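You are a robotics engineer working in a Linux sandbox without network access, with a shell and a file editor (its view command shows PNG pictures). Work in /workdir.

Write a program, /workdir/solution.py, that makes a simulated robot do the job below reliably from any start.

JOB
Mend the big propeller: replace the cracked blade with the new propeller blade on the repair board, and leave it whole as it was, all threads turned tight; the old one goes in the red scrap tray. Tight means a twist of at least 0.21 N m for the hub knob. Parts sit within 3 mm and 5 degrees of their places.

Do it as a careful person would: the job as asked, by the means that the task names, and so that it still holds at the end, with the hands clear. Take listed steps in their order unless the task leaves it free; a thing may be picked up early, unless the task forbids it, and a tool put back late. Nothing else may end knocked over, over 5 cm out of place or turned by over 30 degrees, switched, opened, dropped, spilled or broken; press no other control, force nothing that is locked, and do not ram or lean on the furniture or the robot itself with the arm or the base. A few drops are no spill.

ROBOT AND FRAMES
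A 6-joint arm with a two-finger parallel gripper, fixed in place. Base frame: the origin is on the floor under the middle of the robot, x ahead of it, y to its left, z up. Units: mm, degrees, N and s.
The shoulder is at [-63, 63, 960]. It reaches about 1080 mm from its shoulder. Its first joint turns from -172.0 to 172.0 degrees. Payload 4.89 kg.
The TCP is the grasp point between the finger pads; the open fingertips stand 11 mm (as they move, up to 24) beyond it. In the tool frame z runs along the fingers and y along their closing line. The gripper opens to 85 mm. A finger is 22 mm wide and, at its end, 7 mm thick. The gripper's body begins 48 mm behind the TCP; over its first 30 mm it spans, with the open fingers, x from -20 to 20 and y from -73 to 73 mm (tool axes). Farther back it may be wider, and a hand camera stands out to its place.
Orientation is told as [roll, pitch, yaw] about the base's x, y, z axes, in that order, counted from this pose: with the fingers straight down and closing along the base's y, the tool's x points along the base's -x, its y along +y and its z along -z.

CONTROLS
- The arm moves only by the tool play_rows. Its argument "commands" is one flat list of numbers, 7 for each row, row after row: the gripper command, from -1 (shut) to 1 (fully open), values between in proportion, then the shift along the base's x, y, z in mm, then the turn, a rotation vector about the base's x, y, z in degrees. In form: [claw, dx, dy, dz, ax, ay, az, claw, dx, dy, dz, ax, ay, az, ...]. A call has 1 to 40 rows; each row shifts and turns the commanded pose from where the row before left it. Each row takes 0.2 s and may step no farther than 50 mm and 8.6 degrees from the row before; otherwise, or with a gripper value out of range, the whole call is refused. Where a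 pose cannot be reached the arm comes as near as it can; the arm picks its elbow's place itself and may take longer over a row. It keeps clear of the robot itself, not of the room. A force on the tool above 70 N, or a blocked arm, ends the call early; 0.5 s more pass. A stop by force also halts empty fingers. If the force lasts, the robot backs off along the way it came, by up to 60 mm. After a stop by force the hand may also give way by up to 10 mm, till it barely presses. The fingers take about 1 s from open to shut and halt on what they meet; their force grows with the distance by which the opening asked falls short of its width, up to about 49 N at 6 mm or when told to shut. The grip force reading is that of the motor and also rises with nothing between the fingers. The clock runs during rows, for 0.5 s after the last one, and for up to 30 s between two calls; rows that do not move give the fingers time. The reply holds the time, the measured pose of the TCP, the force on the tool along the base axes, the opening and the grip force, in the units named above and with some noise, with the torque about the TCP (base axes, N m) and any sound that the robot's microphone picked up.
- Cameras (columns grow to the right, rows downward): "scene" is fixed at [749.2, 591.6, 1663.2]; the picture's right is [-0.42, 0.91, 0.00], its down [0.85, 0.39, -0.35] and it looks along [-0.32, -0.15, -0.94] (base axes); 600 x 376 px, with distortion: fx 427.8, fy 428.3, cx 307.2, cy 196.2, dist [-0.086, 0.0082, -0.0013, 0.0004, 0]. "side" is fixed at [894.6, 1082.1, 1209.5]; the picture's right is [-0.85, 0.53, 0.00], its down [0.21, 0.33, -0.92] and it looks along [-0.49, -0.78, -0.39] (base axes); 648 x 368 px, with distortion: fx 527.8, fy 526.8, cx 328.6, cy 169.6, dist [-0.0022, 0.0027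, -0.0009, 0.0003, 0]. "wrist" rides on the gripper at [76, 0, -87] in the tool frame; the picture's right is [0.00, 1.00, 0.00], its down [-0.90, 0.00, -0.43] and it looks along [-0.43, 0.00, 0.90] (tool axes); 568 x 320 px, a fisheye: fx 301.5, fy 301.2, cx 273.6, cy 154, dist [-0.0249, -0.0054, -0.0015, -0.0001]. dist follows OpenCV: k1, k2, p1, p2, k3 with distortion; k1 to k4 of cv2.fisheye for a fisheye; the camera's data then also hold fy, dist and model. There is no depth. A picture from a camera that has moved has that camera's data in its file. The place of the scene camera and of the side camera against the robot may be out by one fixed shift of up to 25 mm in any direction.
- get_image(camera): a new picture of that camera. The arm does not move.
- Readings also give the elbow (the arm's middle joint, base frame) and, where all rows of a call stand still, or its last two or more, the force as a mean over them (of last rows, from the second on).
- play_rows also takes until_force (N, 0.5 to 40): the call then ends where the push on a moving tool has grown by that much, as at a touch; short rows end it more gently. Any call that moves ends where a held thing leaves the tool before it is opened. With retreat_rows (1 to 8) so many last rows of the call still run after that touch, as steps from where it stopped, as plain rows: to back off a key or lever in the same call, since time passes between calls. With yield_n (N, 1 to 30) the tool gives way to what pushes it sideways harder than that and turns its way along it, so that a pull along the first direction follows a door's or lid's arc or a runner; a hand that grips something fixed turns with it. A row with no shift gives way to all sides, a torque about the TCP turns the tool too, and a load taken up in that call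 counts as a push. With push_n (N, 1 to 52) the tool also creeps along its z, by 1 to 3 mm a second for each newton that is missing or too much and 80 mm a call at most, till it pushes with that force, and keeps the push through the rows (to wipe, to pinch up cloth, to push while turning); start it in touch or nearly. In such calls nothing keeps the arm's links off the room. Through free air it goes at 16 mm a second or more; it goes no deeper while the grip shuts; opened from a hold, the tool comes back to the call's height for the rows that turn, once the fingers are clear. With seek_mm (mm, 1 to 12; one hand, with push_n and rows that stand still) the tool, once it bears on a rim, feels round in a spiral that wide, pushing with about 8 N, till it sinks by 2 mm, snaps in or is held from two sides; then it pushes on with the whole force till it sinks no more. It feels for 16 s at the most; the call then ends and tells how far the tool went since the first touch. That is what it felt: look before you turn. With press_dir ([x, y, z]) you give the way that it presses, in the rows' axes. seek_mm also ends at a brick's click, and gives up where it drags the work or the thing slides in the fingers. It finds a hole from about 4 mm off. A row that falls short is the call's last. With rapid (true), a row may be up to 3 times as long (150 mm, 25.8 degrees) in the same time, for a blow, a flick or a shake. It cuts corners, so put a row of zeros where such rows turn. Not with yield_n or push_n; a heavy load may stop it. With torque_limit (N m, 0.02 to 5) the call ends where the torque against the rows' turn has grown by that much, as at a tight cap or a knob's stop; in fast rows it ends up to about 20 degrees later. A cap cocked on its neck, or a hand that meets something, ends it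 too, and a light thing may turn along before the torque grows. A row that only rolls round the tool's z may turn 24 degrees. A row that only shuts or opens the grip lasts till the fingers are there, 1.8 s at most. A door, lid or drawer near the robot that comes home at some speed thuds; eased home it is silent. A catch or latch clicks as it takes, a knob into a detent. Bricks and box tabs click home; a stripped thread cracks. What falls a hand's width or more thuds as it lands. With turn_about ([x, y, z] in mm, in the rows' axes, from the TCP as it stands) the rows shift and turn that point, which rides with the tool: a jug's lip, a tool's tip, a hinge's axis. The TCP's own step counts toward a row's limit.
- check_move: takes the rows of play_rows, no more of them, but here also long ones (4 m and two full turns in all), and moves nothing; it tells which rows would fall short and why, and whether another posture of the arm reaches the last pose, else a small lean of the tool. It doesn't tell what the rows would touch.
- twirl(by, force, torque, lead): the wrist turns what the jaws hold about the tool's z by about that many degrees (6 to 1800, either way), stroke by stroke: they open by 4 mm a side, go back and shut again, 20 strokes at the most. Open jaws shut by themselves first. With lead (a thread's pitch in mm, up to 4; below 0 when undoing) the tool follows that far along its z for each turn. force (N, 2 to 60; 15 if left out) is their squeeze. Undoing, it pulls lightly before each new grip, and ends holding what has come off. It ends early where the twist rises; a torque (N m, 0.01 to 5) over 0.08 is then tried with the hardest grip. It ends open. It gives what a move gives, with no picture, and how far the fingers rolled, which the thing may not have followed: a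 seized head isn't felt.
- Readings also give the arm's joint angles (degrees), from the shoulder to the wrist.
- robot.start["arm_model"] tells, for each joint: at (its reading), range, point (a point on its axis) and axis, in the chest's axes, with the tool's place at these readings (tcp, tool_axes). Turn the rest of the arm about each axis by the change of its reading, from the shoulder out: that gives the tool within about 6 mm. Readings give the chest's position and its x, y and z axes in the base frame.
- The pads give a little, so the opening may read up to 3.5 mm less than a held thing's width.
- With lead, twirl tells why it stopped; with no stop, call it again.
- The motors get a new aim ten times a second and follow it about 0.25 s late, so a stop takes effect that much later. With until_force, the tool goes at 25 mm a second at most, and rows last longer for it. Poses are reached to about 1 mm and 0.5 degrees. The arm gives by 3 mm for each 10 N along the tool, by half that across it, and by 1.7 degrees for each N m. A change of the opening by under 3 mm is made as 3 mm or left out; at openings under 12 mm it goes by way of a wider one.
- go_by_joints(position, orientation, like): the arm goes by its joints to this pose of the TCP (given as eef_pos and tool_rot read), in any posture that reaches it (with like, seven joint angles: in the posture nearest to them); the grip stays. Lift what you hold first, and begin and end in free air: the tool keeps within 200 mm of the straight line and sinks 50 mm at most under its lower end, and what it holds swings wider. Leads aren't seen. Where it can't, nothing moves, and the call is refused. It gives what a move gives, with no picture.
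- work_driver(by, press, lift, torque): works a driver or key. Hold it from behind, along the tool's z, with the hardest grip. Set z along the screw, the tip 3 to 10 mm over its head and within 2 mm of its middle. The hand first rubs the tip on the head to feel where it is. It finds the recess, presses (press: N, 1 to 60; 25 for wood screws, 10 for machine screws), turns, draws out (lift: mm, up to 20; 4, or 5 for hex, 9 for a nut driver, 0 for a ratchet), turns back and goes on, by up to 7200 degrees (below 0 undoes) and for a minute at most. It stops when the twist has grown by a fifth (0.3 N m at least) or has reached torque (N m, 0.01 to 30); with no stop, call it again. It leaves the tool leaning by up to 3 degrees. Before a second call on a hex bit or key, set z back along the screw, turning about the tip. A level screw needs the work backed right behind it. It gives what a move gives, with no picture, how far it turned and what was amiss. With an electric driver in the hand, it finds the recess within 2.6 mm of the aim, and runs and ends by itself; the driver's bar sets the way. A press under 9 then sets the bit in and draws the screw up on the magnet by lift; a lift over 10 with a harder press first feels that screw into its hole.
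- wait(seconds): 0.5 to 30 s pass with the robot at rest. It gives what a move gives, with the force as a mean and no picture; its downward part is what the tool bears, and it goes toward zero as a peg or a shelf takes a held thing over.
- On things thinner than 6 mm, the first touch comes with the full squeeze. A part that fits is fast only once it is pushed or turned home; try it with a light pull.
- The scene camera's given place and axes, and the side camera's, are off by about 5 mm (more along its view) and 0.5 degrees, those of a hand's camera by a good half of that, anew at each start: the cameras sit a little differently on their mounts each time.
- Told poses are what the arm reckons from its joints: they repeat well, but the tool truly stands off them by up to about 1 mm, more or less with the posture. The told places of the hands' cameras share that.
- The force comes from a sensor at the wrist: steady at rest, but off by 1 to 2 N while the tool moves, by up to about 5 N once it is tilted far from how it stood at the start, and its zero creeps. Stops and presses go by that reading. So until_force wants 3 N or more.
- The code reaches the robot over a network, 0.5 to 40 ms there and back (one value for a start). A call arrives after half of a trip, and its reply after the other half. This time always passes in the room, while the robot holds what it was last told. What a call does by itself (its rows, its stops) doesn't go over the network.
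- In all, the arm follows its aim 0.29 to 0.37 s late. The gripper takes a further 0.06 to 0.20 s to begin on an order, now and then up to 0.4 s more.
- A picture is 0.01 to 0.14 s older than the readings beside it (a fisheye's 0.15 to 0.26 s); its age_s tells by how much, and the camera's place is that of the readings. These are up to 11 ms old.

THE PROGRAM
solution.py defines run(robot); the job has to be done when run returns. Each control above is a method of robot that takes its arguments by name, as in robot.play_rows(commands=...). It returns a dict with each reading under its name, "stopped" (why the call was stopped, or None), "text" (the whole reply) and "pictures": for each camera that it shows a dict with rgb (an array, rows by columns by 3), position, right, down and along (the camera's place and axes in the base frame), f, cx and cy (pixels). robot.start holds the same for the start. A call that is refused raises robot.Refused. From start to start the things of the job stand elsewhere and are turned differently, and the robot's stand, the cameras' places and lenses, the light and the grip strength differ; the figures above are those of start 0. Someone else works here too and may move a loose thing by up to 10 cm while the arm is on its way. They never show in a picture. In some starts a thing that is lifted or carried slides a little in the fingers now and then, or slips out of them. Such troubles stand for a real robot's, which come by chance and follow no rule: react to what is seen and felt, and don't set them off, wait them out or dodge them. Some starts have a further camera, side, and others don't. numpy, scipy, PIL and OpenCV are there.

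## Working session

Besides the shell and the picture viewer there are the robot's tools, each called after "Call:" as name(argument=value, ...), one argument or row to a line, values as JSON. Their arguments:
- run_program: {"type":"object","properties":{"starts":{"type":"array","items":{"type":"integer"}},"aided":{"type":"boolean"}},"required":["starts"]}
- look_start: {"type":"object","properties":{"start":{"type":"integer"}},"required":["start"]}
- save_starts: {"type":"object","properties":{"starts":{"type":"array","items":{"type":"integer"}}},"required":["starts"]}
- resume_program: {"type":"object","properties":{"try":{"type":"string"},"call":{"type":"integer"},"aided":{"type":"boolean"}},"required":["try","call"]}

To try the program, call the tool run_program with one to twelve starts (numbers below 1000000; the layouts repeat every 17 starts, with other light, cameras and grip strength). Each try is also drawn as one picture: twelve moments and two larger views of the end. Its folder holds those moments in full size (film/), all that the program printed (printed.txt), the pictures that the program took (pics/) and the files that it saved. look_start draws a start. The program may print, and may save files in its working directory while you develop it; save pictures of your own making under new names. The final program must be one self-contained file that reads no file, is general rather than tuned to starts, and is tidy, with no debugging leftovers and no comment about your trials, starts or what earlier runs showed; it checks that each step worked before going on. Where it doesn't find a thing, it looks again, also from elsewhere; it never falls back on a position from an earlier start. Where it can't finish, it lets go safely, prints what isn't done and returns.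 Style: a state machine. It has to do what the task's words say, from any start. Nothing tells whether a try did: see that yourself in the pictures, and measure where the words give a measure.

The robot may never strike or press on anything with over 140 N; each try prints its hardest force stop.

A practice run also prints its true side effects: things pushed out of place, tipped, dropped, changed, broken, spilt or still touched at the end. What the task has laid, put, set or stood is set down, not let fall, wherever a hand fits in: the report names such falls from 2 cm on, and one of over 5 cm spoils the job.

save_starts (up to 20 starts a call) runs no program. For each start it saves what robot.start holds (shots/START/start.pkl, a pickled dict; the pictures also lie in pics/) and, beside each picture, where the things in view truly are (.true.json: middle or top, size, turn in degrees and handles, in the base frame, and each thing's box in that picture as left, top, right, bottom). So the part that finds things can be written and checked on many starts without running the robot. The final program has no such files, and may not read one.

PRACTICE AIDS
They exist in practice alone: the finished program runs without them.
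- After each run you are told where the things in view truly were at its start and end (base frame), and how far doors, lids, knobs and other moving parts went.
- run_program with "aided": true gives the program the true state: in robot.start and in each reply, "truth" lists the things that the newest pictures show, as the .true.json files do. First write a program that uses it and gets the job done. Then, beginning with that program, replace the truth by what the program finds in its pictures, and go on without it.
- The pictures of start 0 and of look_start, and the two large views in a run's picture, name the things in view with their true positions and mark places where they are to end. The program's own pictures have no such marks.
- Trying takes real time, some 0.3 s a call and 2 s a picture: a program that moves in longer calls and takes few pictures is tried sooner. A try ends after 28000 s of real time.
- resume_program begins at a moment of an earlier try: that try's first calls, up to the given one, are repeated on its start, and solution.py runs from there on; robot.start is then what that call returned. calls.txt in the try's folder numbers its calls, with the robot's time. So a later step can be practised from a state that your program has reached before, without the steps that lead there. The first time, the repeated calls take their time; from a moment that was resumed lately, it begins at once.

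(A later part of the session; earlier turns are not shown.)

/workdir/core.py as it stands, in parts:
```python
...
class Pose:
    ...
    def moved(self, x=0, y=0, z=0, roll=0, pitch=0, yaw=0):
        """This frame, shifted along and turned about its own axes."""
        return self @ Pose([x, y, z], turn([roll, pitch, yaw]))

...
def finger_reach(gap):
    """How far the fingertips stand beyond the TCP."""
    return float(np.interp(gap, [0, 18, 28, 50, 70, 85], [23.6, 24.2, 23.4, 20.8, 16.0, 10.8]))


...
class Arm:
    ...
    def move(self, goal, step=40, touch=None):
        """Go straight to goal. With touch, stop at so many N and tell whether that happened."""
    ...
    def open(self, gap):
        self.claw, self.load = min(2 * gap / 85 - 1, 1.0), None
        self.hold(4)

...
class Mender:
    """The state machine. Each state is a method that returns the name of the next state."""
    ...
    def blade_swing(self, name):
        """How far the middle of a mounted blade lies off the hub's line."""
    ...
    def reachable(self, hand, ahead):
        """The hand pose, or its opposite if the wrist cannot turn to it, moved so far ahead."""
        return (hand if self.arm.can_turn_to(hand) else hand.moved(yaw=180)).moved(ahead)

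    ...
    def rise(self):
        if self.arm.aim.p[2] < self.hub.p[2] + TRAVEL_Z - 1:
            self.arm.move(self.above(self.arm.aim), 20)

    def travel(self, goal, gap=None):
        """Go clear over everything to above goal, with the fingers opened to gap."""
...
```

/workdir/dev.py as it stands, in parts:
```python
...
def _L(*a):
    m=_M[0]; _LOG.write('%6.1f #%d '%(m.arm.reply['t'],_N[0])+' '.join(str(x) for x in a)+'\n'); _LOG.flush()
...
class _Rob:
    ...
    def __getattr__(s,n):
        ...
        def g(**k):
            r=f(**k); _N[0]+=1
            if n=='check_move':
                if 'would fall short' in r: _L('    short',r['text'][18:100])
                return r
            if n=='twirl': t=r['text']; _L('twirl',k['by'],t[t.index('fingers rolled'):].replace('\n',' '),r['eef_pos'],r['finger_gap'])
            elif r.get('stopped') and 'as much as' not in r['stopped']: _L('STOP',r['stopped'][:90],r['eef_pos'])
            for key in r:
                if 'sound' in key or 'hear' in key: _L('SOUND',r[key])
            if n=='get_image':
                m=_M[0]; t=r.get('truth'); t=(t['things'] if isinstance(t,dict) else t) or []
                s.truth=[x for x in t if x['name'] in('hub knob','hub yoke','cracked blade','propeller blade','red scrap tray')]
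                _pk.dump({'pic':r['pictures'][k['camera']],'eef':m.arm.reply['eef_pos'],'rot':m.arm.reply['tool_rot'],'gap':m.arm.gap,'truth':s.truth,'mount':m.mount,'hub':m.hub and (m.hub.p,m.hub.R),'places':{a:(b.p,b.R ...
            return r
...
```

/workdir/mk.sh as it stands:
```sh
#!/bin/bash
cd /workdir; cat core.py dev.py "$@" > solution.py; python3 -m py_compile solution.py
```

```bash
cd /workdir && sed -n 1200,1480p core.py; cat rp.sh lg.sh mkres.py
```

```text
            raise Setback("the fingers did not get round the knob")

    def centre_on_hub(self):
        lowest = self.over_knob(0, 0).p[2]
        self.arm.move(level([*self.hub.p[:2], max(self.arm.aim.p[2], lowest)], self.arm.aim.yaw))

    def hand_for(self, goal):
        return goal @ self.grip.inverse()

    # ------------------------------------------------------------ handling parts

    @staticmethod
    def righting(grip):
        """The hand's lean that brings a part held so as near to upright as it can come."""
        axis = np.cross(grip.R[:, 2], UP)[:2]
        roll, pitch = np.clip(grip.tilt * axis / (np.linalg.norm(axis) + 1e-9), *LEAN)
        return Pose([0, 0, 0], turn([roll, pitch, 0]))

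    def grips(self, name):
        """Ways to take a part where it lies, the best first: (its pose in the hand, its widths).

        The hand is square to the part, or else level round a part that leans.
        """
        shape, pose, ways = SHAPES[name], self.places[name], []
        if name == "cracked blade" and pose.R[2, 2] < 0:
            pose = pose.moved(roll=180)
        quarter = max(turn([[0, 0, 0], [180, 0, 0], [90, 0, 0], [-90, 0, 0], [0, 90, 0], [0, -90, 0]]),
                      key=lambda R: (pose.R @ R)[2, 2])
        half = np.round(np.abs(quarter.T @ shape.half), 1)
        for spin in range(-180, 180, 15 if half[0] == half[1] else 180 if shape is BLADE else 90):
            lying = (pose @ Pose([0, 0, 0], quarter)).moved(yaw=spin)
            length, width = 2 * (half[1::-1] if spin % 180 else half[:2])
            lean = np.degrees(np.arctan2(lying.R[2, 1], lying.R[2, 2]))
            shifts = [shift for shift in (0, 8, -8, 18, -18, 30, -30) if abs(shift) <= max(length / 2 - 8, 0)]
            for roll, shift, pitch, lift in product({0, -lean * (abs(lean) > 5)}, shifts, (0, 14, -14, 28, -28, 42), (0, 2)):
                _, across, height = np.abs(turn([roll, 0, 0])) @ [0, width, 2 * half[2]]
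                slant = np.radians(abs(pitch))
                depth = min(shape.depth, (height / 2 - 1.3 - 11 * np.sin(slant)) / np.cos(slant)) - lift
                hand = lying.moved(shift, roll=roll).moved(pitch=pitch).moved(z=finger_reach(across) - depth)
                grip = hand.inverse() @ pose
                cost = (abs(spin) / 30 + abs(shift) / 3 + abs(pitch) / 2 + abs(roll) / 2 + 3 * lift
                        + 40 * (width > 70) + max((self.righting(grip) @ grip).tilt, 45))
                ways.append((cost, hand.inverse() @ self.places[name], (width, max(width, across))))
        return [way[1:] for way in sorted(ways, key=lambda way: way[0])]

    def plan_grip(self, name):
        """A grip for which the hand has room: (the part's pose in the hand, widths, opening), or None."""
        pose, blocks, grips = self.places[name], self.blocks(but=name), self.grips(name)
        floor = min(self.board, pose.out(np.vstack(SHAPES[name].solids))[:, 2].min())
        for room, (grip, widths), slack in product((3, 1), grips, (16, 10)):
            hand, gap = pose @ grip.inverse(), min(round(widths[1]) + slack, 85)
            shut = hand.out(hand_points(widths[0] + 1))
            if (shut[:, 2].min() > floor + 0.3 and distance_to(blocks, shut) > 0.5
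                    and self.has_room(hand, hand_points(gap), blocks, room + 2 * self.snags[name])):
                return grip, widths, gap
        return None

    def pushes(self, name):
        """Ways to push a part, first those that give the fingers most room round it.

        Each is a frame whose x points into the face that is pushed, and the shift.
        """
        shape, pose, blocks = SHAPES[name], self.places[name], self.blocks(but=name)
        start = level(pose.p, self.hub.yaw if shape is KNOB else pose.yaw)
        fingers = hand_points(shape.width + 12) + (finger_reach(shape.width) + 2 - shape.half[2]) * UP
        spine = grid(np.linspace(shape.shell[:, 0].min(), shape.shell[:, 0].max(), 12), [0], 1)
        least, ways = min(distance_to(blocks, start.out(spine)), 4) - 1, []
        for face, slant in product((0, 90, -90) if shape is BLADE else (0, 90, -90, 180), (0, 35, -35)):
            for length in range(10, 121, 5):
                x, y, _ = turn([0, 0, face + slant]) @ [length, 0, 0]
                end = start.moved(x, y, yaw=-0.5 * y * (shape is BLADE))
                u, v, _ = self.hub.into(end.p)
                if distance_to(blocks, end.out(spine)) < least or abs(u) > 270 or v * self.front > 140:
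                    break
                room = min(distance_to(blocks, end.out(fingers)), 8)
                ways.append((length / 25 + abs(slant) / 30 - room, start.moved(yaw=face), end.p - start.p))
        return [way[1:] for way in sorted(ways, key=lambda way: way[0])]

    def push_clear(self, name):
        """With the shut fingers behind it, push a part to where there is more room."""
        pose, points, blocks = self.places[name], hand_points(0), self.blocks(but=name)
        away = self.hub.R[:, 1] * np.sign(self.hub.into(pose.p)[1])
        for (face, shift), lean, aside, yaw in product(self.pushes(name), (0, 20), (0, 4, -4, 8, -8), (90, -90, 0, 180)):
            hand = Pose(face.p, turn(lean * np.cross(UP, away)) @ face.moved(yaw=yaw).R)
            block, tips = face.into(pose.out(SHAPES[name].solids[0])), face.into(hand.out(points))
            tips = tips[tips[:, 2] < tips[:, 2].min() + 8]
            hand.p = face.out([block[:, 0].min() - tips[:, 0].max() - 3, aside - tips[:, 1].mean(),
                               max(block[:, 2].min(), self.board - face.p[2]) - tips[:, 2].min() + 2])
            start, end = hand.p + 3 * face.R[:, 0], hand.p + 3 * face.R[:, 0] + shift
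            if (all(distance_to(blocks, Pose(p, hand.R).out(points)) > 1.5 for p in np.linspace(start, end, 8))
                    and self.has_room(hand, points, blocks, 1.5)):
                self.travel(hand, 0)
                self.arm.move(hand.moved(z=20), 10)
                if not self.arm.move(hand, 3, touch=5):
                    self.arm.move(Pose(start, hand.R), 3, touch=9)
                    self.arm.move(Pose(end, hand.R), 3, touch=9)
                    self.places[name] = Pose(pose.p + self.arm.aim.p - start, pose.R)
                    self.arm.move(Pose(self.arm.aim.p - 3 * face.R[:, 0], hand.R))
                return

    def pick(self, name):
        """Grip a part where it was seen and lift it free."""
        plan = self.plan_grip(name)
        if plan is None:
            self.push_clear(name)
            self.snags[name] = 0
            raise Setback(f"there was no room for the fingers round the {name}")
        grip, widths, gap = plan
        hand = self.places[name] @ grip.inverse()
        self.travel(hand, gap)
        self.arm.move(hand.moved(z=25), 20)
        if name in self.mounted:
            self.mounted.remove(name)
        elif self.still_there(name):
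            hand = self.places[name] @ grip.inverse()
            self.arm.move(hand.moved(z=14), 10)
        else:
            raise Setback(f"the {name} is no longer where it was")
        if self.arm.move(hand, 3, touch=6) and np.linalg.norm(self.arm.pose.p - hand.p) > 2.5:
            self.snags[name] += 1
            raise Setback(f"the fingers did not get round the {name}")
        self.snags[name] = 0
        if not self.arm.grip(*widths):
            raise Setback(f"the fingers did not close on the {name}")
        if name == "knob" and grip.tilt < 45:
            grip = grip.moved(yaw=-grip.yaw)
        self.take_over(name, Pose(self.arm.pose.into(self.places[name].p) * [1, 0, 1], grip.R))
        if self.arm.move(self.arm.aim.moved(z=18 if hand.tilt < 10 else 35), 4, touch=15):
            self.arm.open(gap)
            raise Setback(f"the {name} is caught")
        self.measure_grip()

    def take_over(self, name, grip):
        self.held, self.grip = name, grip
        self.places.pop(name, None)
        self.mounted.discard(name)

    def plain_grip(self, slant=6):
        """Whether the part is held from above, near its middle and across its width."""
        return self.grip.rotation < slant and abs(self.grip.p[0]) < 6

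    def fetch(self, name):
        """Pick a part up for fitting. One that could only be gripped askew is laid down flat first."""
        self.pick(name)
        if self.plain_grip():
            return True
        self.lay_aside()
        return False

    def clear_height(self, goal):
        """The height of the hand at which it and its load just pass over all on the way to goal."""
        load = np.vstack([self.grip.out(SHAPES[self.held].shell), hand_points(self.arm.load)])
        points = np.vstack([pose.at_height(0).out(load) for pose in self.arm.path(goal, 8, 4)])
        height = self.board - points[:, 2].min()
        for frame, low, high in self.blocks():
            corners = frame.out(list(product(*zip(low, high))))
            flat = level(frame.p, frame.yaw)
            outer, local = flat.into(corners)[:, :2], flat.into(points)[:, :2]
            over = ((local > outer.min(0) - 5) & (local < outer.max(0) + 5)).all(1)
            if over.any():
                height = max(height, corners[:, 2].max() - points[over, 2].min())
        return height

    def carry(self, goal, above=12):
        """Bring the held part to above goal, no higher than needed.

        The stand is left or met squarely, a blade with its tip turned away from the tray.
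        """
        end, blade = self.hand_for(goal), SHAPES[self.held] is BLADE
        legs = [end]
        for near, far in ((self.arm.aim, end), (end, self.arm.aim)):
            x, y, _ = self.hub.into(near.p)
            if abs(y) < 35 <= abs(self.hub.into(far.p)[1]):
                legs.insert(0, Pose(self.hub.out([x, 70 * self.front, 0]), turn(-12 * self.front * blade * UP) @ near.R))
        for leg in legs:
            height = self.clear_height(leg) + 16
            if leg is end:
                height = max(height, end.p[2] + above)
            if abs(height - self.arm.aim.p[2]) > 2:
                self.arm.move(self.arm.aim.at_height(height), 15)
            self.arm.move(leg.at_height(height), 25)

    def set_down(self, goal):
        """Lower the part to goal and let go once it rests there. Tells whether it did."""
        self.measure_grip()
        hand = self.hand_for(goal)
        touched = self.arm.move(hand.raised(-16), 3, touch=4)
        if touched and self.arm.pose.p[2] > hand.p[2] + 9:
            self.arm.move(self.arm.aim.raised(15), 5)
            return False
        if abs(hand.angles[0]) > 15:
            self.arm.move(self.arm.aim.raised(4))
        self.let_go(self.arm.pose @ self.grip)
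        return True

    def lower_here(self):
        self.arm.move(self.arm.aim.at_height(self.board), 3, touch=4)
        self.let_go(self.arm.pose @ self.grip)

    def let_go(self, place):
        self.places[self.held], self.held = place, None
        self.arm.open(self.arm.gap + 10)
        self.rise()

    def free_spot(self):
        """A pose for the held part on bare board, as upright as the hand can make it, with room round it."""
        shape, blocks, view = SHAPES[self.held], self.blocks(), self.survey_view
        lean, spots = self.righting(self.grip), []
        wanted = PARKING[shape] if lean.tilt < 10 else (-10, 90)
        low, high = shape.shell.min(0), shape.shell.max(0)
        footprint = grid(np.linspace(low[0], high[0], 12), np.linspace(low[1], high[1], 4), 0)
        patch = np.vstack([footprint, grid((-12, 0, 12), (-28, 28), 0)])
        for rank, yaw in enumerate((-(lean @ self.grip).yaw, 0, 180, -90 * self.front)):
            part = self.hub.moved(yaw=yaw) @ lean @ self.grip
            part.p = -part.R @ shape.middle * [1, 1, 0]
            lowest = part.out(np.vstack(shape.solids))[:, 2].min()
            for x, y in product(range(-250, 251, 10), range(60, 141, 10)):
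                pose = Pose(part.p + self.hub.out([x, y * self.front, BOARD_Z - lowest]), part.R)
                ground = level(pose.p, pose.yaw).at_height(self.board)
                bare = np.mean(view.colours[(*view.index(ground.out(patch)), WOOD)] > 0.5)
                room = min(distance_to(blocks, ground.out(footprint + 8 * UP)), 11)
                spots.append((np.hypot(*np.subtract(wanted, [x, y])) + 60 * rank - 25 * room - 600 * bare, pose))
        fingers = hand_points(self.arm.load + 1, self.arm.load + 10)
        for _, pose in sorted(spots, key=lambda spot: spot[0])[:600]:
            if self.has_room(self.hand_for(pose), fingers, blocks, 3):
                return pose
        raise Setback("there is no free place on the board")

    def lay_aside(self):
        for _ in range(3):
            goal = self.free_spot()
            self.carry(goal)
            if self.set_down(goal):
                return
            self.fixed.append((level(goal.p, self.hub.yaw).at_height(self.board), [-30, -30, 0], [30, 30, 25]))
        raise Setback("there is no free place on the board")

    def park(self, name):
        """Tell whether the part lies out of the way; if not, lay it aside."""
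        pose, distance = self.locate(name), 120 if self.visits["park_" + name] < TRIES / 2 else 50
        if pose.p[2] < self.board + 10 and pose.tilt < 10 and abs(self.hub.into(pose.p)[1]) > distance:
            return True
        self.pick(name)
        self.lay_aside()
        return False

    def insert(self, depth):
        """Lower the held part over the pins, feeling round for them if it lands on their tops."""
        name = self.held
        seat = self.seat(name)
        self.carry(seat, depth + 6)
        self.measure_grip()
        offsets = [(0, 0), (1, 0), (-1, 0), (0, 1), (0, -1), (1, 1), (-1, -1), (1, -1), (-1, 1), (2, 0), (-2, 0),
                   (0, 2), (0, -2), (3, 0), (-3, 0)]
        for x, y in offsets:
            hand = self.hand_for(seat.moved(1.1 * x, 1.1 * y))
            self.arm.move(hand.raised(depth + 4), 5)
            touched = self.arm.move(hand.raised(-5), 1.5, touch=6)
            height = self.arm.pose.p[2] - hand.p[2]
            if touched and 2 < height < depth - 2.5:
                self.arm.move(hand.raised(-3), 1, touch=12)
                height = self.arm.pose.p[2] - hand.p[2]
            if height < 3:
                self.let_go(seat.raised(0.2))
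                return
            self.arm.move(self.arm.aim.at_height(hand.p[2] + max(depth, height) + 4), 5)
            if (x, y) in ((0, 0), (0, -1)):
                self.measure_grip()
        raise Setback(f"the {name} did not go onto the pins")


def run(robot):
    Mender(robot).run()
python3 rep.py runs/$1_* | sed 's/there was no room for the fingers round the/noroom/; s/the part slipped out of the fingers/slip/g; s/ !#[0-9]* STOP stopped in row [0-9]*: the held thing left the tool; the *c*//g; s/ !#[0-9]* SOUND thud//g; s/the fingers did not/f.not/g' | tr -d '\n' | sed "s/$1_start/\n&/g; s/  #/ #/g" | cut -c1-900
#!/bin/bash
# lg.sh run [from call] [lines]
awk -v n="#${2:-0} " 'n=="#0 "||index($0,n){f=1} f' runs/$1/log.txt | grep -v "hub True\|== \|spot\|inspect tray\|marks" | sed 's/np.float64//g; s/there was no room for the fingers round the/noroom/' | cut -c8-150 | head -${3:-20}
"""mkres.py run:call:state ... -> res.py, a harness that restores the program's knowledge for resume_program"""
import sys,glob,pickle,numpy as np
T={}
for a in sys.argv[1:]:
    run,call,state=a.split(':'); run=glob.glob('runs/'+run)[0]; call=int(call)
    fs=sorted(glob.glob(run+'/i*.pkl'),key=lambda f:int(f.split('/i')[-1][:-4])); ds=[(int(f.split('/i')[-1][:-4]),f) for f in fs]
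    d=pickle.load(open([f for n,f in ds if n>call][0],'rb')); pl={}; rests=None
    for n,f in ds:
        if n>call+3: break
        p=pickle.load(open(f,'rb'))['places']; pl.update(p)
        if rests is None and 'new blade' in p: rests=p['new blade']
    pl.update(d['places']); L=lambda x:[np.round(y,5).tolist() for y in x]
    t=[float(l.split()[1]) for l in open(run+'/calls.txt') if int(l.split()[0])==call][0]
    T[t]=dict(state=state,hub=L(d['hub']),mount=np.round(d['mount'],3).tolist(),places={k:L(v) for k,v in pl.items()},rests=L(rests))
open('res.py','w').write('''

_T=%r
def _resume(m):
    t=_T[min(_T,key=lambda t:abs(t-m.robot.start['t']))]
    m.set_hub(Pose(*t['hub'])); m.mount=np.array(t['mount']); m.places={k:Pose(*v) for k,v in t['places'].items()}
    m.mounted={k for k,p in m.places.items() if k in SEATS and np.linalg.norm(p.p-m.seat(k).p)<.7}
    m.fixed=[(Pose(*t['rests']),*b) for b in BLADE_RESTS]
    m.arm.claw=2*m.arm.gap/85-1; m.survey_view=m.overview(0)
    return t['state']
Mender.survey=_resume
'''%T)
```

```bash
cd /workdir && cat drop.py | head -60; cat rep.py | head -40; ls runs | tail -5
```

```text
# ================= practice: let parts fall at random
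TRIES=25
_R=np.random.default_rng(); _DROPS={}; _play=Arm.play
def _dplay(s,rows,**o):
    m=_M[0]
    key=(m.held,'new blade' in m.mounted)
    if s.load and m.held and m.hub is not None and any(abs(x)>1e-9 for x in rows[0][1:]) and _DROPS.get(key,0)<DROP_MAX and m.held in DROP_PARTS:
        p=s.aim.p.copy()
        for k,row in enumerate(rows[:39]):
            p=p+row[1:4]; q=m.hub.into(p); step=np.linalg.norm(row[1:4])
            chance=(0.02+0.012*step if 12<abs(q[1])<70 and q[2]>22 else 0.003+0.002*step)*DROP_RATE
            if _R.random()<chance:
                _DROPS[key]=_DROPS.get(key,0)+1
                claw=min(1,2*(s.gap+9)/85-1)
                rows=rows[:k]+[[claw]+list(r[1:]) for r in rows[k:k+2]]
                s.reply=s.robot.play_rows(commands=[float(x) for r in rows for x in r],**o)
                s.reply=s.robot.play_rows(commands=[claw,0,0,0,0,0,0]*5)
                s.load=None; s.claw=claw; s.take(s.reply)
                _L('DROP',m.held,'at',np.round(m.hub.into((s.pose@m.grip).p)))
                raise Setback('dropped')
    return _play(s,rows,**o)
Arm.play=_dplay
def _short(s):
    _L('SHORT END'); s.arm.open(42); s.rise(); return 'done'
Mender.tighten_knob=_short
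_tw=Arm.twirl
Arm.twirl=lambda s,**o:_tw(s,**dict(o,by=min(o['by'],180)))
DROP_MAX=2; DROP_RATE=1.3; DROP_PARTS=('knob','yoke','cracked blade','new blade')
"""summary of drop runs: for each DROP/STOP the truth of the part in the next pictures and what the program made of it"""
import sys,glob,pickle,re,numpy as np
from core import Pose
TN={'knob':'hub knob','yoke':'hub yoke','cracked blade':'cracked blade','new blade':'propeller blade'}
for run in sys.argv[1:]:
    L=open(run+'/log.txt').read().split('\n'); fs=sorted(glob.glob(run+'/i*.pkl'),key=lambda f:int(f.split('/i')[-1][:-4]))
    print(run[5:],end=': '); msgs=[]
    for i,l in enumerate(L):
        m=re.match(r'\s*\S+ #(\d+) DROP (.*) at',l)
        if m:
            n,name=int(m[1]),m[2]; got='unseen'
            for f in fs:
                k=int(f.split('/i')[-1][:-4])
                if k<=n: continue
                d=pickle.load(open(f,'rb')); hub=Pose(*d['hub'])
                t=[(np.round(hub.into(x['centre'])).astype(int),x) for x in d['truth'] if x['name']==TN[name]]
                t=[x for x in t if np.linalg.norm(x[0]-[-97.5,0,-8.5])>3]
                if t: got='%s y%d t%s'%(str(t[0][0].tolist()).replace(' ',''),t[0][1]['yaw']-hub.yaw,t[0][1]['tilt']); break
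            msgs.append('\n  #%d %s>%s'%(n,name.split()[0],got))
        elif 'PRINT' in l and 'dropped' not in l: 
            t=l.split('PRINT ')[1][:60]
            if not msgs or t not in msgs[-1]: msgs.append(' !'+t)
        elif 'Error' in l or 'STOP' in l or 'SOUND' in l: msgs.append(' !'+l[7:70])
    print(''.join(msgs))
025_start39
025_start40
025_start41
025_start42
025_start43
```

```bash
cd /workdir && cat > skew.py <<'EOF'


# ================= practice: skew a blade before the knob goes on (some runs)
_R=np.random.default_rng(); _SK=[True]; _fk=Mender.fit_knob
def _skew(s):
    if _SK[0]:
        _SK[0]=False
        name=('new blade','sound blade','new blade',None)[_R.integers(4)]; side=(-1,1)[_R.integers(2)]
        _L('SKEW',name,side)
        if name:
            seat=s.seat(name).moved(133,7*side,finger_reach(24)-12)
            s.travel(s.reachable(seat,0),50); s.arm.move(s.reachable(seat,0),5,touch=4); s.arm.open(24); s.arm.open(50); s.rise()
            s.blade_swing(name)
    return _fk(s)
Mender.fit_knob=_skew
EOF
./mk.sh skew.py
```

```text
(no output)
```

Call:
run_program(
  starts=[44,45,46,47,48,49],
  aided=true,
)

```text
start 44: the program ran to its end; ended at 748 s after 344 calls; force stops 0; side effects: none; picture: runs/026_start44/film.png
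truly, at the start (base frame, mm): propeller blade middle [705.0, 603.0, 812.0], turned 135.0 degrees; propeller blade middle [567.0, 571.0, 778.0], turned -45.0 degrees; hub yoke middle [774.0, 534.0, 820.0], turned -45.0 degrees; hub knob middle [774.0, 534.0, 832.0], turned -45.0 degrees; cracked blade middle [843.0, 465.0, 812.0], turned -45.0 degrees; scrap top [817.0, 322.0, 766.0], turned -45.0 degrees; repair board middle [732.0, 491.0, 767.0], turned -45.0 degrees; propeller stand middle [774.0, 534.0, 797.0], turned -45.0 degrees
truly, at the end (base frame, mm): propeller blade middle [705.0, 603.0, 812.0], turned 135.0 degrees; propeller blade middle [843.0, 464.0, 812.0], turned -45.0 degrees; hub yoke middle [774.0, 533.0, 820.0], turned -45.0 degrees; hub knob middle [774.0, 534.0, 832.0], turned -145.0 degrees; cracked blade middle [818.0, 321.0, 772.0], turned -45.0 degrees; scrap top [817.0, 322.0, 766.0], turned -45.0 degrees; propeller stand middle [774.0, 534.0, 797.0], turned -45.0 degrees; repair board middle [732.0, 491.0, 767.0], turned -45.0 degrees; red scrap tray middle [817.0, 322.0, 775.0], turned -45.0 degrees; lock nut middle [857.0, 708.0, 877.0], turned -45.0 degrees; aisle side propeller middle [842.0, 715.0, 870.0], turned -45.0 degrees; aisle side small motor middle [857.0, 708.0, 857.0], turned to 0.0 degrees (shut 0.0, open 360.0); lock nut middle [1054.0, 655.0, 877.0], turned -45.0 degrees; outer propeller middle [1054.0, 639.0, 870.0], turned -45.0 degrees; outer small motor middle [1054.0, 655.0, 857.0], turned to -0.0 degrees (shut 0.0, open 360.0); phone middle [818.0, 851.0, 828.0], turned -48.0 degrees
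truly, parts that move: aisle side small motor turns from 0 (shut) to 360 (open) degrees: 0 at the start, 0 to 0 on the way, 0 at the end; battery strap turns from 0 (shut) to 150 (open) degrees: -0 at the start, -0 to -0 on the way, -0 at the end; outer small motor turns from 0 (shut) to 360 (open) degrees: -0 at the start, -0 to -0 on the way, -0 at the end; inner whip aerial turns from 0 (shut) to 75 (open) degrees: -0 at the start, -0 to -0 on the way, -0 at the end; phone power button slides from 0 (shut) to 1 (open) mm: -0 at the start, -0 to -0 on the way, -0 at the end; aisle side heavy motor turns from 0 (shut) to 360 (open) degrees: 0 at the start, 0 to 0 on the way, 0 at the end; receiver record button slides from 0 (shut) to 1 (open) mm: -0 at the start, -0 to -0 on the way, -0 at the end; receiver band button slides from 0 (shut) to 1 (open) mm: -0 at the start, -0 to -0 on the way, -0 at the end

start 45: the program ran to its end; ended at 733 s after 355 calls; force stops 0; side effects: none; picture: runs/026_start45/film.png
truly, at the start (base frame, mm): propeller blade middle [635.0, 532.0, 812.0], turned 135.0 degrees; propeller blade middle [497.0, 500.0, 778.0], turned -45.0 degrees; hub yoke middle [704.0, 463.0, 820.0], turned -45.0 degrees; hub knob middle [704.0, 463.0, 832.0], turned -45.0 degrees; cracked blade middle [773.0, 394.0, 812.0], turned -45.0 degrees; scrap top [746.0, 251.0, 766.0], turned -45.0 degrees; red scrap tray middle [746.0, 251.0, 775.0], turned -45.0 degrees; repair board middle [661.0, 421.0, 767.0], turned -45.0 degrees
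truly, at the end (base frame, mm): propeller blade middle [635.0, 532.0, 812.0], turned 134.0 degrees; propeller blade middle [771.0, 393.0, 812.0], turned -46.0 degrees; hub yoke middle [703.0, 462.0, 820.0], turned -45.0 degrees; hub knob middle [703.0, 463.0, 832.0], turned 154.0 degrees; cracked blade middle [748.0, 250.0, 772.0], turned -45.0 degrees; scrap top [746.0, 251.0, 766.0], turned -45.0 degrees; propeller stand middle [703.0, 463.0, 797.0], turned -45.0 degrees; repair board middle [661.0, 421.0, 767.0], turned -45.0 degrees; red scrap tray middle [746.0, 251.0, 775.0], turned -45.0 degrees; lock nut middle [787.0, 637.0, 877.0], turned -45.0 degrees; aisle side propeller middle [771.0, 644.0, 870.0], turned -45.0 degrees; aisle side small motor middle [787.0, 637.0, 857.0], turned to 0.0 degrees (shut 0.0, open 360.0); lock nut middle [984.0, 584.0, 877.0], turned -45.0 degrees; outer propeller middle [983.0, 569.0, 870.0], turned -45.0 degrees; outer small motor middle [984.0, 584.0, 857.0], turned to -0.0 degrees (shut 0.0, open 360.0); phone middle [747.0, 781.0, 828.0], turned -48.0 degrees
truly, parts that move: aisle side small motor turns from 0 (shut) to 360 (open) degrees: 0 at the start, 0 to 0 on the way, 0 at the end; outer small motor turns from 0 (shut) to 360 (open) degrees: -0 at the start, -0 to -0 on the way, -0 at the end; battery strap turns from 0 (shut) to 150 (open) degrees: -0 at the start, -0 to -0 on the way, -0 at the end; phone stand turns from 0 (shut) to 44 (open) degrees: 44 at the start, 44 to 44 on the way, 44 at the end; receiver channel button slides from 0 (shut) to 1 (open) mm: -0 at the start, -0 to -0 on the way, -0 at the end; phone power button slides from 0 (shut) to 1 (open) mm: -0 at the start, -0 to -0 on the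 way, -0 at the end; aisle side heavy motor turns from 0 (shut) to 360 (open) degrees: 0 at the start, 0 to 0 on the way, 0 at the end; inner whip aerial turns from 0 (shut) to 75 (open) degrees: -0 at the start, -0 to -0 on the way, -0 at the end

start 46: the program ran to its end; ended at 964 s after 473 calls; force stops 0; side effects: none; picture: runs/026_start46/film.png
truly, at the start (base frame, mm): propeller blade middle [634.0, 674.0, 812.0], turned 135.0 degrees; propeller blade middle [496.0, 642.0, 778.0], turned -45.0 degrees; hub yoke middle [703.0, 605.0, 820.0], turned -45.0 degrees; hub knob middle [703.0, 605.0, 832.0], turned -45.0 degrees; cracked blade middle [772.0, 536.0, 812.0], turned -45.0 degrees; scrap top [746.0, 393.0, 766.0], turned -45.0 degrees
truly, at the end (base frame, mm): propeller blade middle [635.0, 674.0, 812.0], turned 135.0 degrees; propeller blade middle [772.0, 536.0, 812.0], turned -45.0 degrees; hub yoke middle [703.0, 604.0, 820.0], turned -45.0 degrees; hub knob middle [703.0, 605.0, 832.0], turned -91.0 degrees; cracked blade middle [748.0, 391.0, 772.0], turned -45.0 degrees; scrap top [746.0, 393.0, 766.0], turned -45.0 degrees; propeller stand middle [703.0, 605.0, 797.0], turned -45.0 degrees; repair board middle [661.0, 562.0, 767.0], turned -45.0 degrees; red scrap tray middle [746.0, 393.0, 775.0], turned -45.0 degrees; lock nut middle [786.0, 779.0, 877.0], turned -45.0 degrees; aisle side propeller middle [771.0, 786.0, 870.0], turned -45.0 degrees; aisle side small motor middle [786.0, 779.0, 857.0], turned to 0.0 degrees (shut 0.0, open 360.0); lock nut middle [983.0, 726.0, 877.0], turned -45.0 degrees; outer propeller middle [983.0, 710.0, 870.0], turned -45.0 degrees; outer small motor middle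 [983.0, 726.0, 857.0], turned to -0.0 degrees (shut 0.0, open 360.0); phone middle [746.0, 922.0, 828.0], turned -48.0 degrees
truly, parts that move: aisle side small motor turns from 0 (shut) to 360 (open) degrees: 0 at the start, 0 to 0 on the way, 0 at the end; outer small motor turns from 0 (shut) to 360 (open) degrees: -0 at the start, -0 to -0 on the way, -0 at the end; battery strap turns from 0 (shut) to 150 (open) degrees: -0 at the start, -0 to -0 on the way, -0 at the end; inner whip aerial turns from 0 (shut) to 75 (open) degrees: -0 at the start, -0 to -0 on the way, -0 at the end; receiver band button slides from 0 (shut) to 1 (open) mm: -0 at the start, -0 to -0 on the way, -0 at the end; receiver channel button slides from 0 (shut) to 1 (open) mm: -0 at the start, -0 to -0 on the way, -0 at the end; phone power button slides from 0 (shut) to 1 (open) mm: -0 at the start, -0 to -0 on the way, -0 at the end; aisle side heavy motor turns from 0 (shut) to 360 (open) degrees: 0 at the start, 0 to 0 on the way, 0 at the end

start 47: the program ran to its end; ended at 988 s after 505 calls; force stops 0; side effects: none; picture: runs/026_start47/film.png
truly, at the start (base frame, mm): propeller blade middle [599.0, 567.0, 812.0], turned 135.0 degrees; propeller blade middle [461.0, 536.0, 778.0], turned -45.0 degrees; hub yoke middle [668.0, 499.0, 820.0], turned -45.0 degrees; hub knob middle [668.0, 499.0, 832.0], turned -45.0 degrees; cracked blade middle [737.0, 430.0, 812.0], turned -45.0 degrees; scrap top [711.0, 286.0, 766.0], turned -45.0 degrees; red scrap tray middle [711.0, 286.0, 775.0], turned -45.0 degrees; repair board middle [626.0, 456.0, 767.0], turned -45.0 degrees; propeller stand middle [668.0, 499.0, 797.0], turned -45.0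 degrees
truly, at the end (base frame, mm): propeller blade middle [600.0, 568.0, 812.0], turned 134.0 degrees; propeller blade middle [736.0, 429.0, 812.0], turned -45.0 degrees; hub yoke middle [668.0, 499.0, 820.0], turned -45.0 degrees; hub knob middle [668.0, 499.0, 832.0], turned -149.0 degrees; cracked blade middle [712.0, 286.0, 772.0], turned -45.0 degrees; scrap top [711.0, 286.0, 766.0], turned -45.0 degrees; propeller stand middle [668.0, 499.0, 797.0], turned -45.0 degrees; repair board middle [626.0, 456.0, 767.0], turned -45.0 degrees; red scrap tray middle [711.0, 286.0, 775.0], turned -45.0 degrees; lock nut middle [751.0, 672.0, 877.0], turned -45.0 degrees; aisle side propeller middle [736.0, 679.0, 870.0], turned -45.0 degrees; aisle side small motor middle [751.0, 672.0, 857.0], turned to 0.0 degrees (shut 0.0, open 360.0); lock nut middle [948.0, 620.0, 877.0], turned -45.0 degrees; outer propeller middle [948.0, 604.0, 870.0], turned -45.0 degrees; outer small motor middle [948.0, 620.0, 857.0], turned to -0.0 degrees (shut 0.0, open 360.0); phone middle [711.0, 816.0, 828.0], turned -48.0 degrees
truly, parts that move: aisle side small motor turns from 0 (shut) to 360 (open) degrees: 0 at the start, 0 to 0 on the way, 0 at the end; outer small motor turns from 0 (shut) to 360 (open) degrees: -0 at the start, -0 to -0 on the way, -0 at the end; battery strap turns from 0 (shut) to 150 (open) degrees: -0 at the start, -0 to -0 on the way, -0 at the end; receiver power button slides from 0 (shut) to 1 (open) mm: -0 at the start, -0 to -0 on the way, -0 at the end; receiver search button slides from 0 (shut) to 1 (open) mm: -0 at the start, -0 to -0 on the way, -0 at the end; phone power button slides from 0 (shut) to 1 (open) mm: -0 at the start, -0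 to -0 on the way, -0 at the end; aisle side heavy motor turns from 0 (shut) to 360 (open) degrees: 0 at the start, 0 to 0 on the way, 0 at the end; receiver record button slides from 0 (shut) to 1 (open) mm: -0 at the start, -0 to -0 on the way, -0 at the end

start 48: the program ran to its end; ended at 737 s after 345 calls; force stops 0; side effects: none; picture: runs/026_start48/film.png
truly, at the start (base frame, mm): propeller blade middle [635.0, 674.0, 812.0], turned 135.0 degrees; propeller blade middle [497.0, 642.0, 778.0], turned -45.0 degrees; hub yoke middle [704.0, 605.0, 820.0], turned -45.0 degrees; hub knob middle [704.0, 605.0, 832.0], turned -45.0 degrees; cracked blade middle [773.0, 536.0, 812.0], turned -45.0 degrees; scrap top [746.0, 392.0, 766.0], turned -45.0 degrees
truly, at the end (base frame, mm): propeller blade middle [635.0, 674.0, 812.0], turned 134.0 degrees; propeller blade middle [772.0, 536.0, 812.0], turned -45.0 degrees; hub yoke middle [703.0, 605.0, 820.0], turned -46.0 degrees; hub knob middle [703.0, 604.0, 832.0], turned -161.0 degrees; cracked blade middle [747.0, 391.0, 772.0], turned -45.0 degrees; scrap top [746.0, 392.0, 766.0], turned -45.0 degrees; propeller stand middle [703.0, 604.0, 797.0], turned -45.0 degrees; repair board middle [661.0, 562.0, 767.0], turned -45.0 degrees; red scrap tray middle [746.0, 392.0, 775.0], turned -45.0 degrees; lock nut middle [787.0, 778.0, 877.0], turned -45.0 degrees; aisle side propeller middle [771.0, 785.0, 870.0], turned -45.0 degrees; aisle side small motor middle [787.0, 778.0, 857.0], turned to 0.0 degrees (shut 0.0, open 360.0); lock nut middle [984.0, 726.0, 877.0], turned -45.0 degrees; outer propeller middle [983.0, 710.0, 870.0], turned -45.0 degrees; outer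 small motor middle [984.0, 726.0, 857.0], turned to -0.0 degrees (shut 0.0, open 360.0); phone middle [747.0, 922.0, 828.0], turned -48.0 degrees
truly, parts that move: aisle side small motor turns from 0 (shut) to 360 (open) degrees: 0 at the start, 0 to 0 on the way, 0 at the end; outer small motor turns from 0 (shut) to 360 (open) degrees: -0 at the start, -0 to -0 on the way, -0 at the end; battery strap turns from 0 (shut) to 150 (open) degrees: -0 at the start, -0 to -0 on the way, -0 at the end; receiver band button slides from 0 (shut) to 1 (open) mm: -0 at the start, -0 to -0 on the way, -0 at the end; phone power button slides from 0 (shut) to 1 (open) mm: -0 at the start, -0 to -0 on the way, -0 at the end; aisle side heavy motor turns from 0 (shut) to 360 (open) degrees: 0 at the start, 0 to 0 on the way, 0 at the end; receiver search button slides from 0 (shut) to 1 (open) mm: -0 at the start, -0 to -0 on the way, -0 at the end

start 49: the program ran to its end; ended at 876 s after 409 calls; force stops 0; side effects: none; picture: runs/026_start49/film.png
truly, at the start (base frame, mm): propeller blade middle [599.0, 567.0, 812.0], turned 135.0 degrees; propeller blade middle [461.0, 536.0, 778.0], turned -45.0 degrees; hub yoke middle [668.0, 499.0, 820.0], turned -45.0 degrees; hub knob middle [668.0, 499.0, 832.0], turned -45.0 degrees; cracked blade middle [737.0, 430.0, 812.0], turned -45.0 degrees; scrap top [711.0, 286.0, 766.0], turned -45.0 degrees
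truly, at the end (base frame, mm): propeller blade middle [600.0, 568.0, 812.0], turned 134.0 degrees; propeller blade middle [736.0, 429.0, 812.0], turned -46.0 degrees; hub yoke middle [668.0, 499.0, 820.0], turned -45.0 degrees; hub knob middle [668.0, 499.0, 832.0], turned -142.0 degrees; cracked blade middle [711.0, 285.0, 772.0], turned -45.0 degrees; scrap top [711.0, 286.0, 766.0], turned -45.0 degrees; propeller stand middle [668.0, 499.0, 797.0], turned -45.0 degrees; repair board middle [626.0, 456.0, 767.0], turned -45.0 degrees; red scrap tray middle [711.0, 286.0, 775.0], turned -45.0 degrees; lock nut middle [751.0, 672.0, 877.0], turned -45.0 degrees; aisle side propeller middle [736.0, 679.0, 870.0], turned -45.0 degrees; aisle side small motor middle [751.0, 672.0, 857.0], turned to 0.0 degrees (shut 0.0, open 360.0); lock nut middle [948.0, 620.0, 877.0], turned -45.0 degrees; outer propeller middle [948.0, 604.0, 870.0], turned -45.0 degrees; outer small motor middle [948.0, 620.0, 857.0], turned to -0.0 degrees (shut 0.0, open 360.0); phone middle [711.0, 816.0, 828.0], turned -48.0 degrees
truly, parts that move: aisle side small motor turns from 0 (shut) to 360 (open) degrees: 0 at the start, 0 to 0 on the way, 0 at the end; outer small motor turns from 0 (shut) to 360 (open) degrees: -0 at the start, -0 to -0 on the way, -0 at the end; battery strap turns from 0 (shut) to 150 (open) degrees: -0 at the start, -0 to -0 on the way, -0 at the end; phone stand turns from 0 (shut) to 44 (open) degrees: 44 at the start, 44 to 44 on the way, 44 at the end; receiver search button slides from 0 (shut) to 1 (open) mm: -0 at the start, -0 to -0 on the way, -0 at the end; receiver band button slides from 0 (shut) to 1 (open) mm: -0 at the start, -0 to -0 on the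 way, -0 at the end; phone power button slides from 0 (shut) to 1 (open) mm: -0 at the start, -0 to -0 on the way, -0 at the end; aisle side heavy motor turns from 0 (shut) to 360 (open) degrees: 0 at the start, 0 to 0 on the way, 0 at the end
```

```bash
cd /workdir; for r in runs/026_*; do echo "--- $r"; grep -h "PRINT\|STOP\|SOUND" $r/log.txt | grep -v "torque\|come off" | cut -c1-130; awk '/SKEW/{f=1} f' $r/log.txt | grep "SKEW\|swing\|== \(tight\|check\|stra\)\|twirl\| top \|cpu" | sed 's/np.float64//g; s/fingers rolled//' | cut -c8-150; done
```

```text
--- runs/026_start44
 489.5 #261 PRINT fit_knob: the arm did not get to its goal 
 748.0 #344 PRINT The propeller is mended.
#259 SKEW new blade -1
#295 twirl 900 : 900.0 strokes: 6 [773.9, 534.2, 853.7] 40.9
#295 == tighten_knob
#297 twirl 900 : 900.0 strokes: 6 [774.7, 533.4, 852.4] 40.9
#299 twirl 900 : 261.0 strokes: 4 stopped: the twist at the wrist rose to the torque asked for [774.4, 533.8, 851.1] 40.9
#314   top 840.40
#314 == check
#324   swing new blade [0.57] -0.52
#328   swing sound blade [0.67] -0.86
#344 cpu 11
--- runs/026_start45
 733.2 #355 PRINT The propeller is mended.
#264 SKEW new blade 1
#274   swing new blade [0.73] 3.82
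#307 twirl 900 : 900.0 strokes: 6 [703.6, 462.2, 855.2] 40.8
#307 == tighten_knob
#309 twirl 900 : 900.0 strokes: 6 [703.1, 462.6, 853.1] 40.8
#311 twirl 900 : 335.0 strokes: 4 stopped: the twist at the wrist rose to the torque asked for [703.3, 462.4, 852.3] 40.8
#326   top 840.30
#326 == check
#335   swing new blade [0.83] -1.07
#339   swing sound blade [0.75] -0.56
#355 cpu 11
--- runs/026_start46
 525.9 #290 STOP stopped in row 4: the held thing left the tool; the commanded pose is now the measured one [653.1, 553.7, 802.0]
 527.7 #290 PRINT fit_knob: the part slipped out of the fingers
 963.9 #473 PRINT The propeller is mended.
#255 SKEW new blade 1
#265   swing new blade [0.67] 3.35
#324 twirl 900 : 900.0 strokes: 6 [703.5, 604.8, 853.7] 40.8
#324 == tighten_knob
#326 twirl 900 : 900.0 strokes: 6 [703.4, 604.3, 851.8] 40.8
#328 twirl 900 : 202.0 strokes: 3 stopped: the twist at the wrist rose to the torque asked for [703.3, 604.3, 851.1] 40.8
#343   top 839.00
#343 == check
#352   swing new blade [0.63] 1.96
#356   swing sound blade [0.63] -1.52
#356 == straighten_blades
#360 twirl -120 : -120.0 strokes: 3 [704.4, 605.6, 849.7] 41.1
#366   swing new blade [0.64] 1.86
#376   swing new blade [0.64] 1.32
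#386   swing new blade [0.68] 0.76
#396   swing sound blade [0.64] -1.57
#406   swing sound blade [0.64] -1.09
#416   swing sound blade [0.65] -0.4
#416 == tighten_knob
#429 twirl 900 : 79.0 strokes: 3 stopped: the twist at the wrist rose to the torque asked for [703.7, 604.6, 848.5] 42.2
#444   top 839.20
#444 == check
#453   swing new blade [0.67] 0.31
#457   swing sound blade [0.59] -0.47
#473 cpu 13
--- runs/026_start47
 302.2 #113 STOP stopped in row 5: the held thing left the tool; the commanded pose is now the measured one [667.8, 498.8, 858.7]
 303.7 #113 PRINT park_yoke: the part slipped out of the fingers
 329.4 #138 STOP stopped in row 3: the held thing left the tool; the commanded pose is now the measured one [618.4, 448.7, 871.9]
 330.7 #138 PRINT park_yoke: the part slipped out of the fingers
 988.0 #505 PRINT The propeller is mended.
#349 SKEW new blade -1
#359   swing new blade [0.81] -3.84
#392 twirl 900 : 900.0 strokes: 6 [668.4, 498.3, 854.0] 40.8
#392 == tighten_knob
#394 twirl 900 : 900.0 strokes: 6 [667.6, 498.9, 851.6] 40.8
#396 twirl 900 : 238.0 strokes: 3 stopped: the twist at the wrist rose to the torque asked for [668.1, 498.4, 851.4] 40.8
#411   top 839.50
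#411 == check
#420   swing new blade [0.81] -4.41
#424   swing sound blade [0.69] -0.46
#424 == straighten_blades
#428 twirl -120 : -120.0 strokes: 3 [668.0, 497.6, 850.0] 41.6
#434   swing new blade [0.83] -4.19
#444   swing new blade [0.82] -0.57
#448   swing sound blade [0.7] -0.29
#448 == tighten_knob
#461 twirl 900 : 107.0 strokes: 4 stopped: the twist at the wrist rose to the torque asked for [668.2, 498.5, 850.7] 42.1
#476   top 839.60
#476 == check
#485   swing new blade [0.8] -0.64
#489   swing sound blade [0.69] -0.27
#505 cpu 18
--- runs/026_start48
 737.4 #345 PRINT The propeller is mended.
#255 SKEW new blade 1
#265   swing new blade [0.69] 3.05
#297 twirl 900 : 900.0 strokes: 6 [702.8, 604.1, 855.2] 40.8
#297 == tighten_knob
#299 twirl 900 : 900.0 strokes: 6 [703.0, 604.2, 853.0] 40.8
#301 twirl 900 : 273.0 strokes: 4 stopped: the twist at the wrist rose to the torque asked for [703.0, 604.2, 852.5] 40.8
#316   top 839.10
#316 == check
#325   swing new blade [0.66] 0.4
#329   swing sound blade [0.69] 0.11
#345 cpu 11
--- runs/026_start49
 876.1 #409 PRINT The propeller is mended.
#254 SKEW sound blade -1
#264   swing sound blade [0.67] -3.52
#296 twirl 900 : 900.0 strokes: 6 [668.1, 498.4, 853.8] 40.9
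#296 == tighten_knob
#298 twirl 900 : 900.0 strokes: 6 [668.0, 498.4, 853.3] 40.9
#300 twirl 900 : 261.0 strokes: 4 stopped: the twist at the wrist rose to the torque asked for [667.9, 498.4, 853.2] 40.9
#315   top 839.80
#315 == check
#324   swing new blade [0.68] 0.07
#328   swing sound blade [0.64] -3.16
#328 == straighten_blades
#332 twirl -120 : -120.0 strokes: 3 [667.8, 497.5, 851.2] 40.9
#338   swing new blade [0.7] -0.1
#342   swing sound blade [0.64] -3.33
#352   swing sound blade [0.67] -0.51
#352 == tighten_knob
#365 twirl 900 : 104.0 strokes: 3 stopped: the twist at the wrist rose to the torque asked for [668.1, 499.2, 850.8] 42.0
#380   top 840.10
#380 == check
#389   swing new blade [0.72] -0.41
#393   swing sound blade [0.66] -0.19
#409 cpu 12
```

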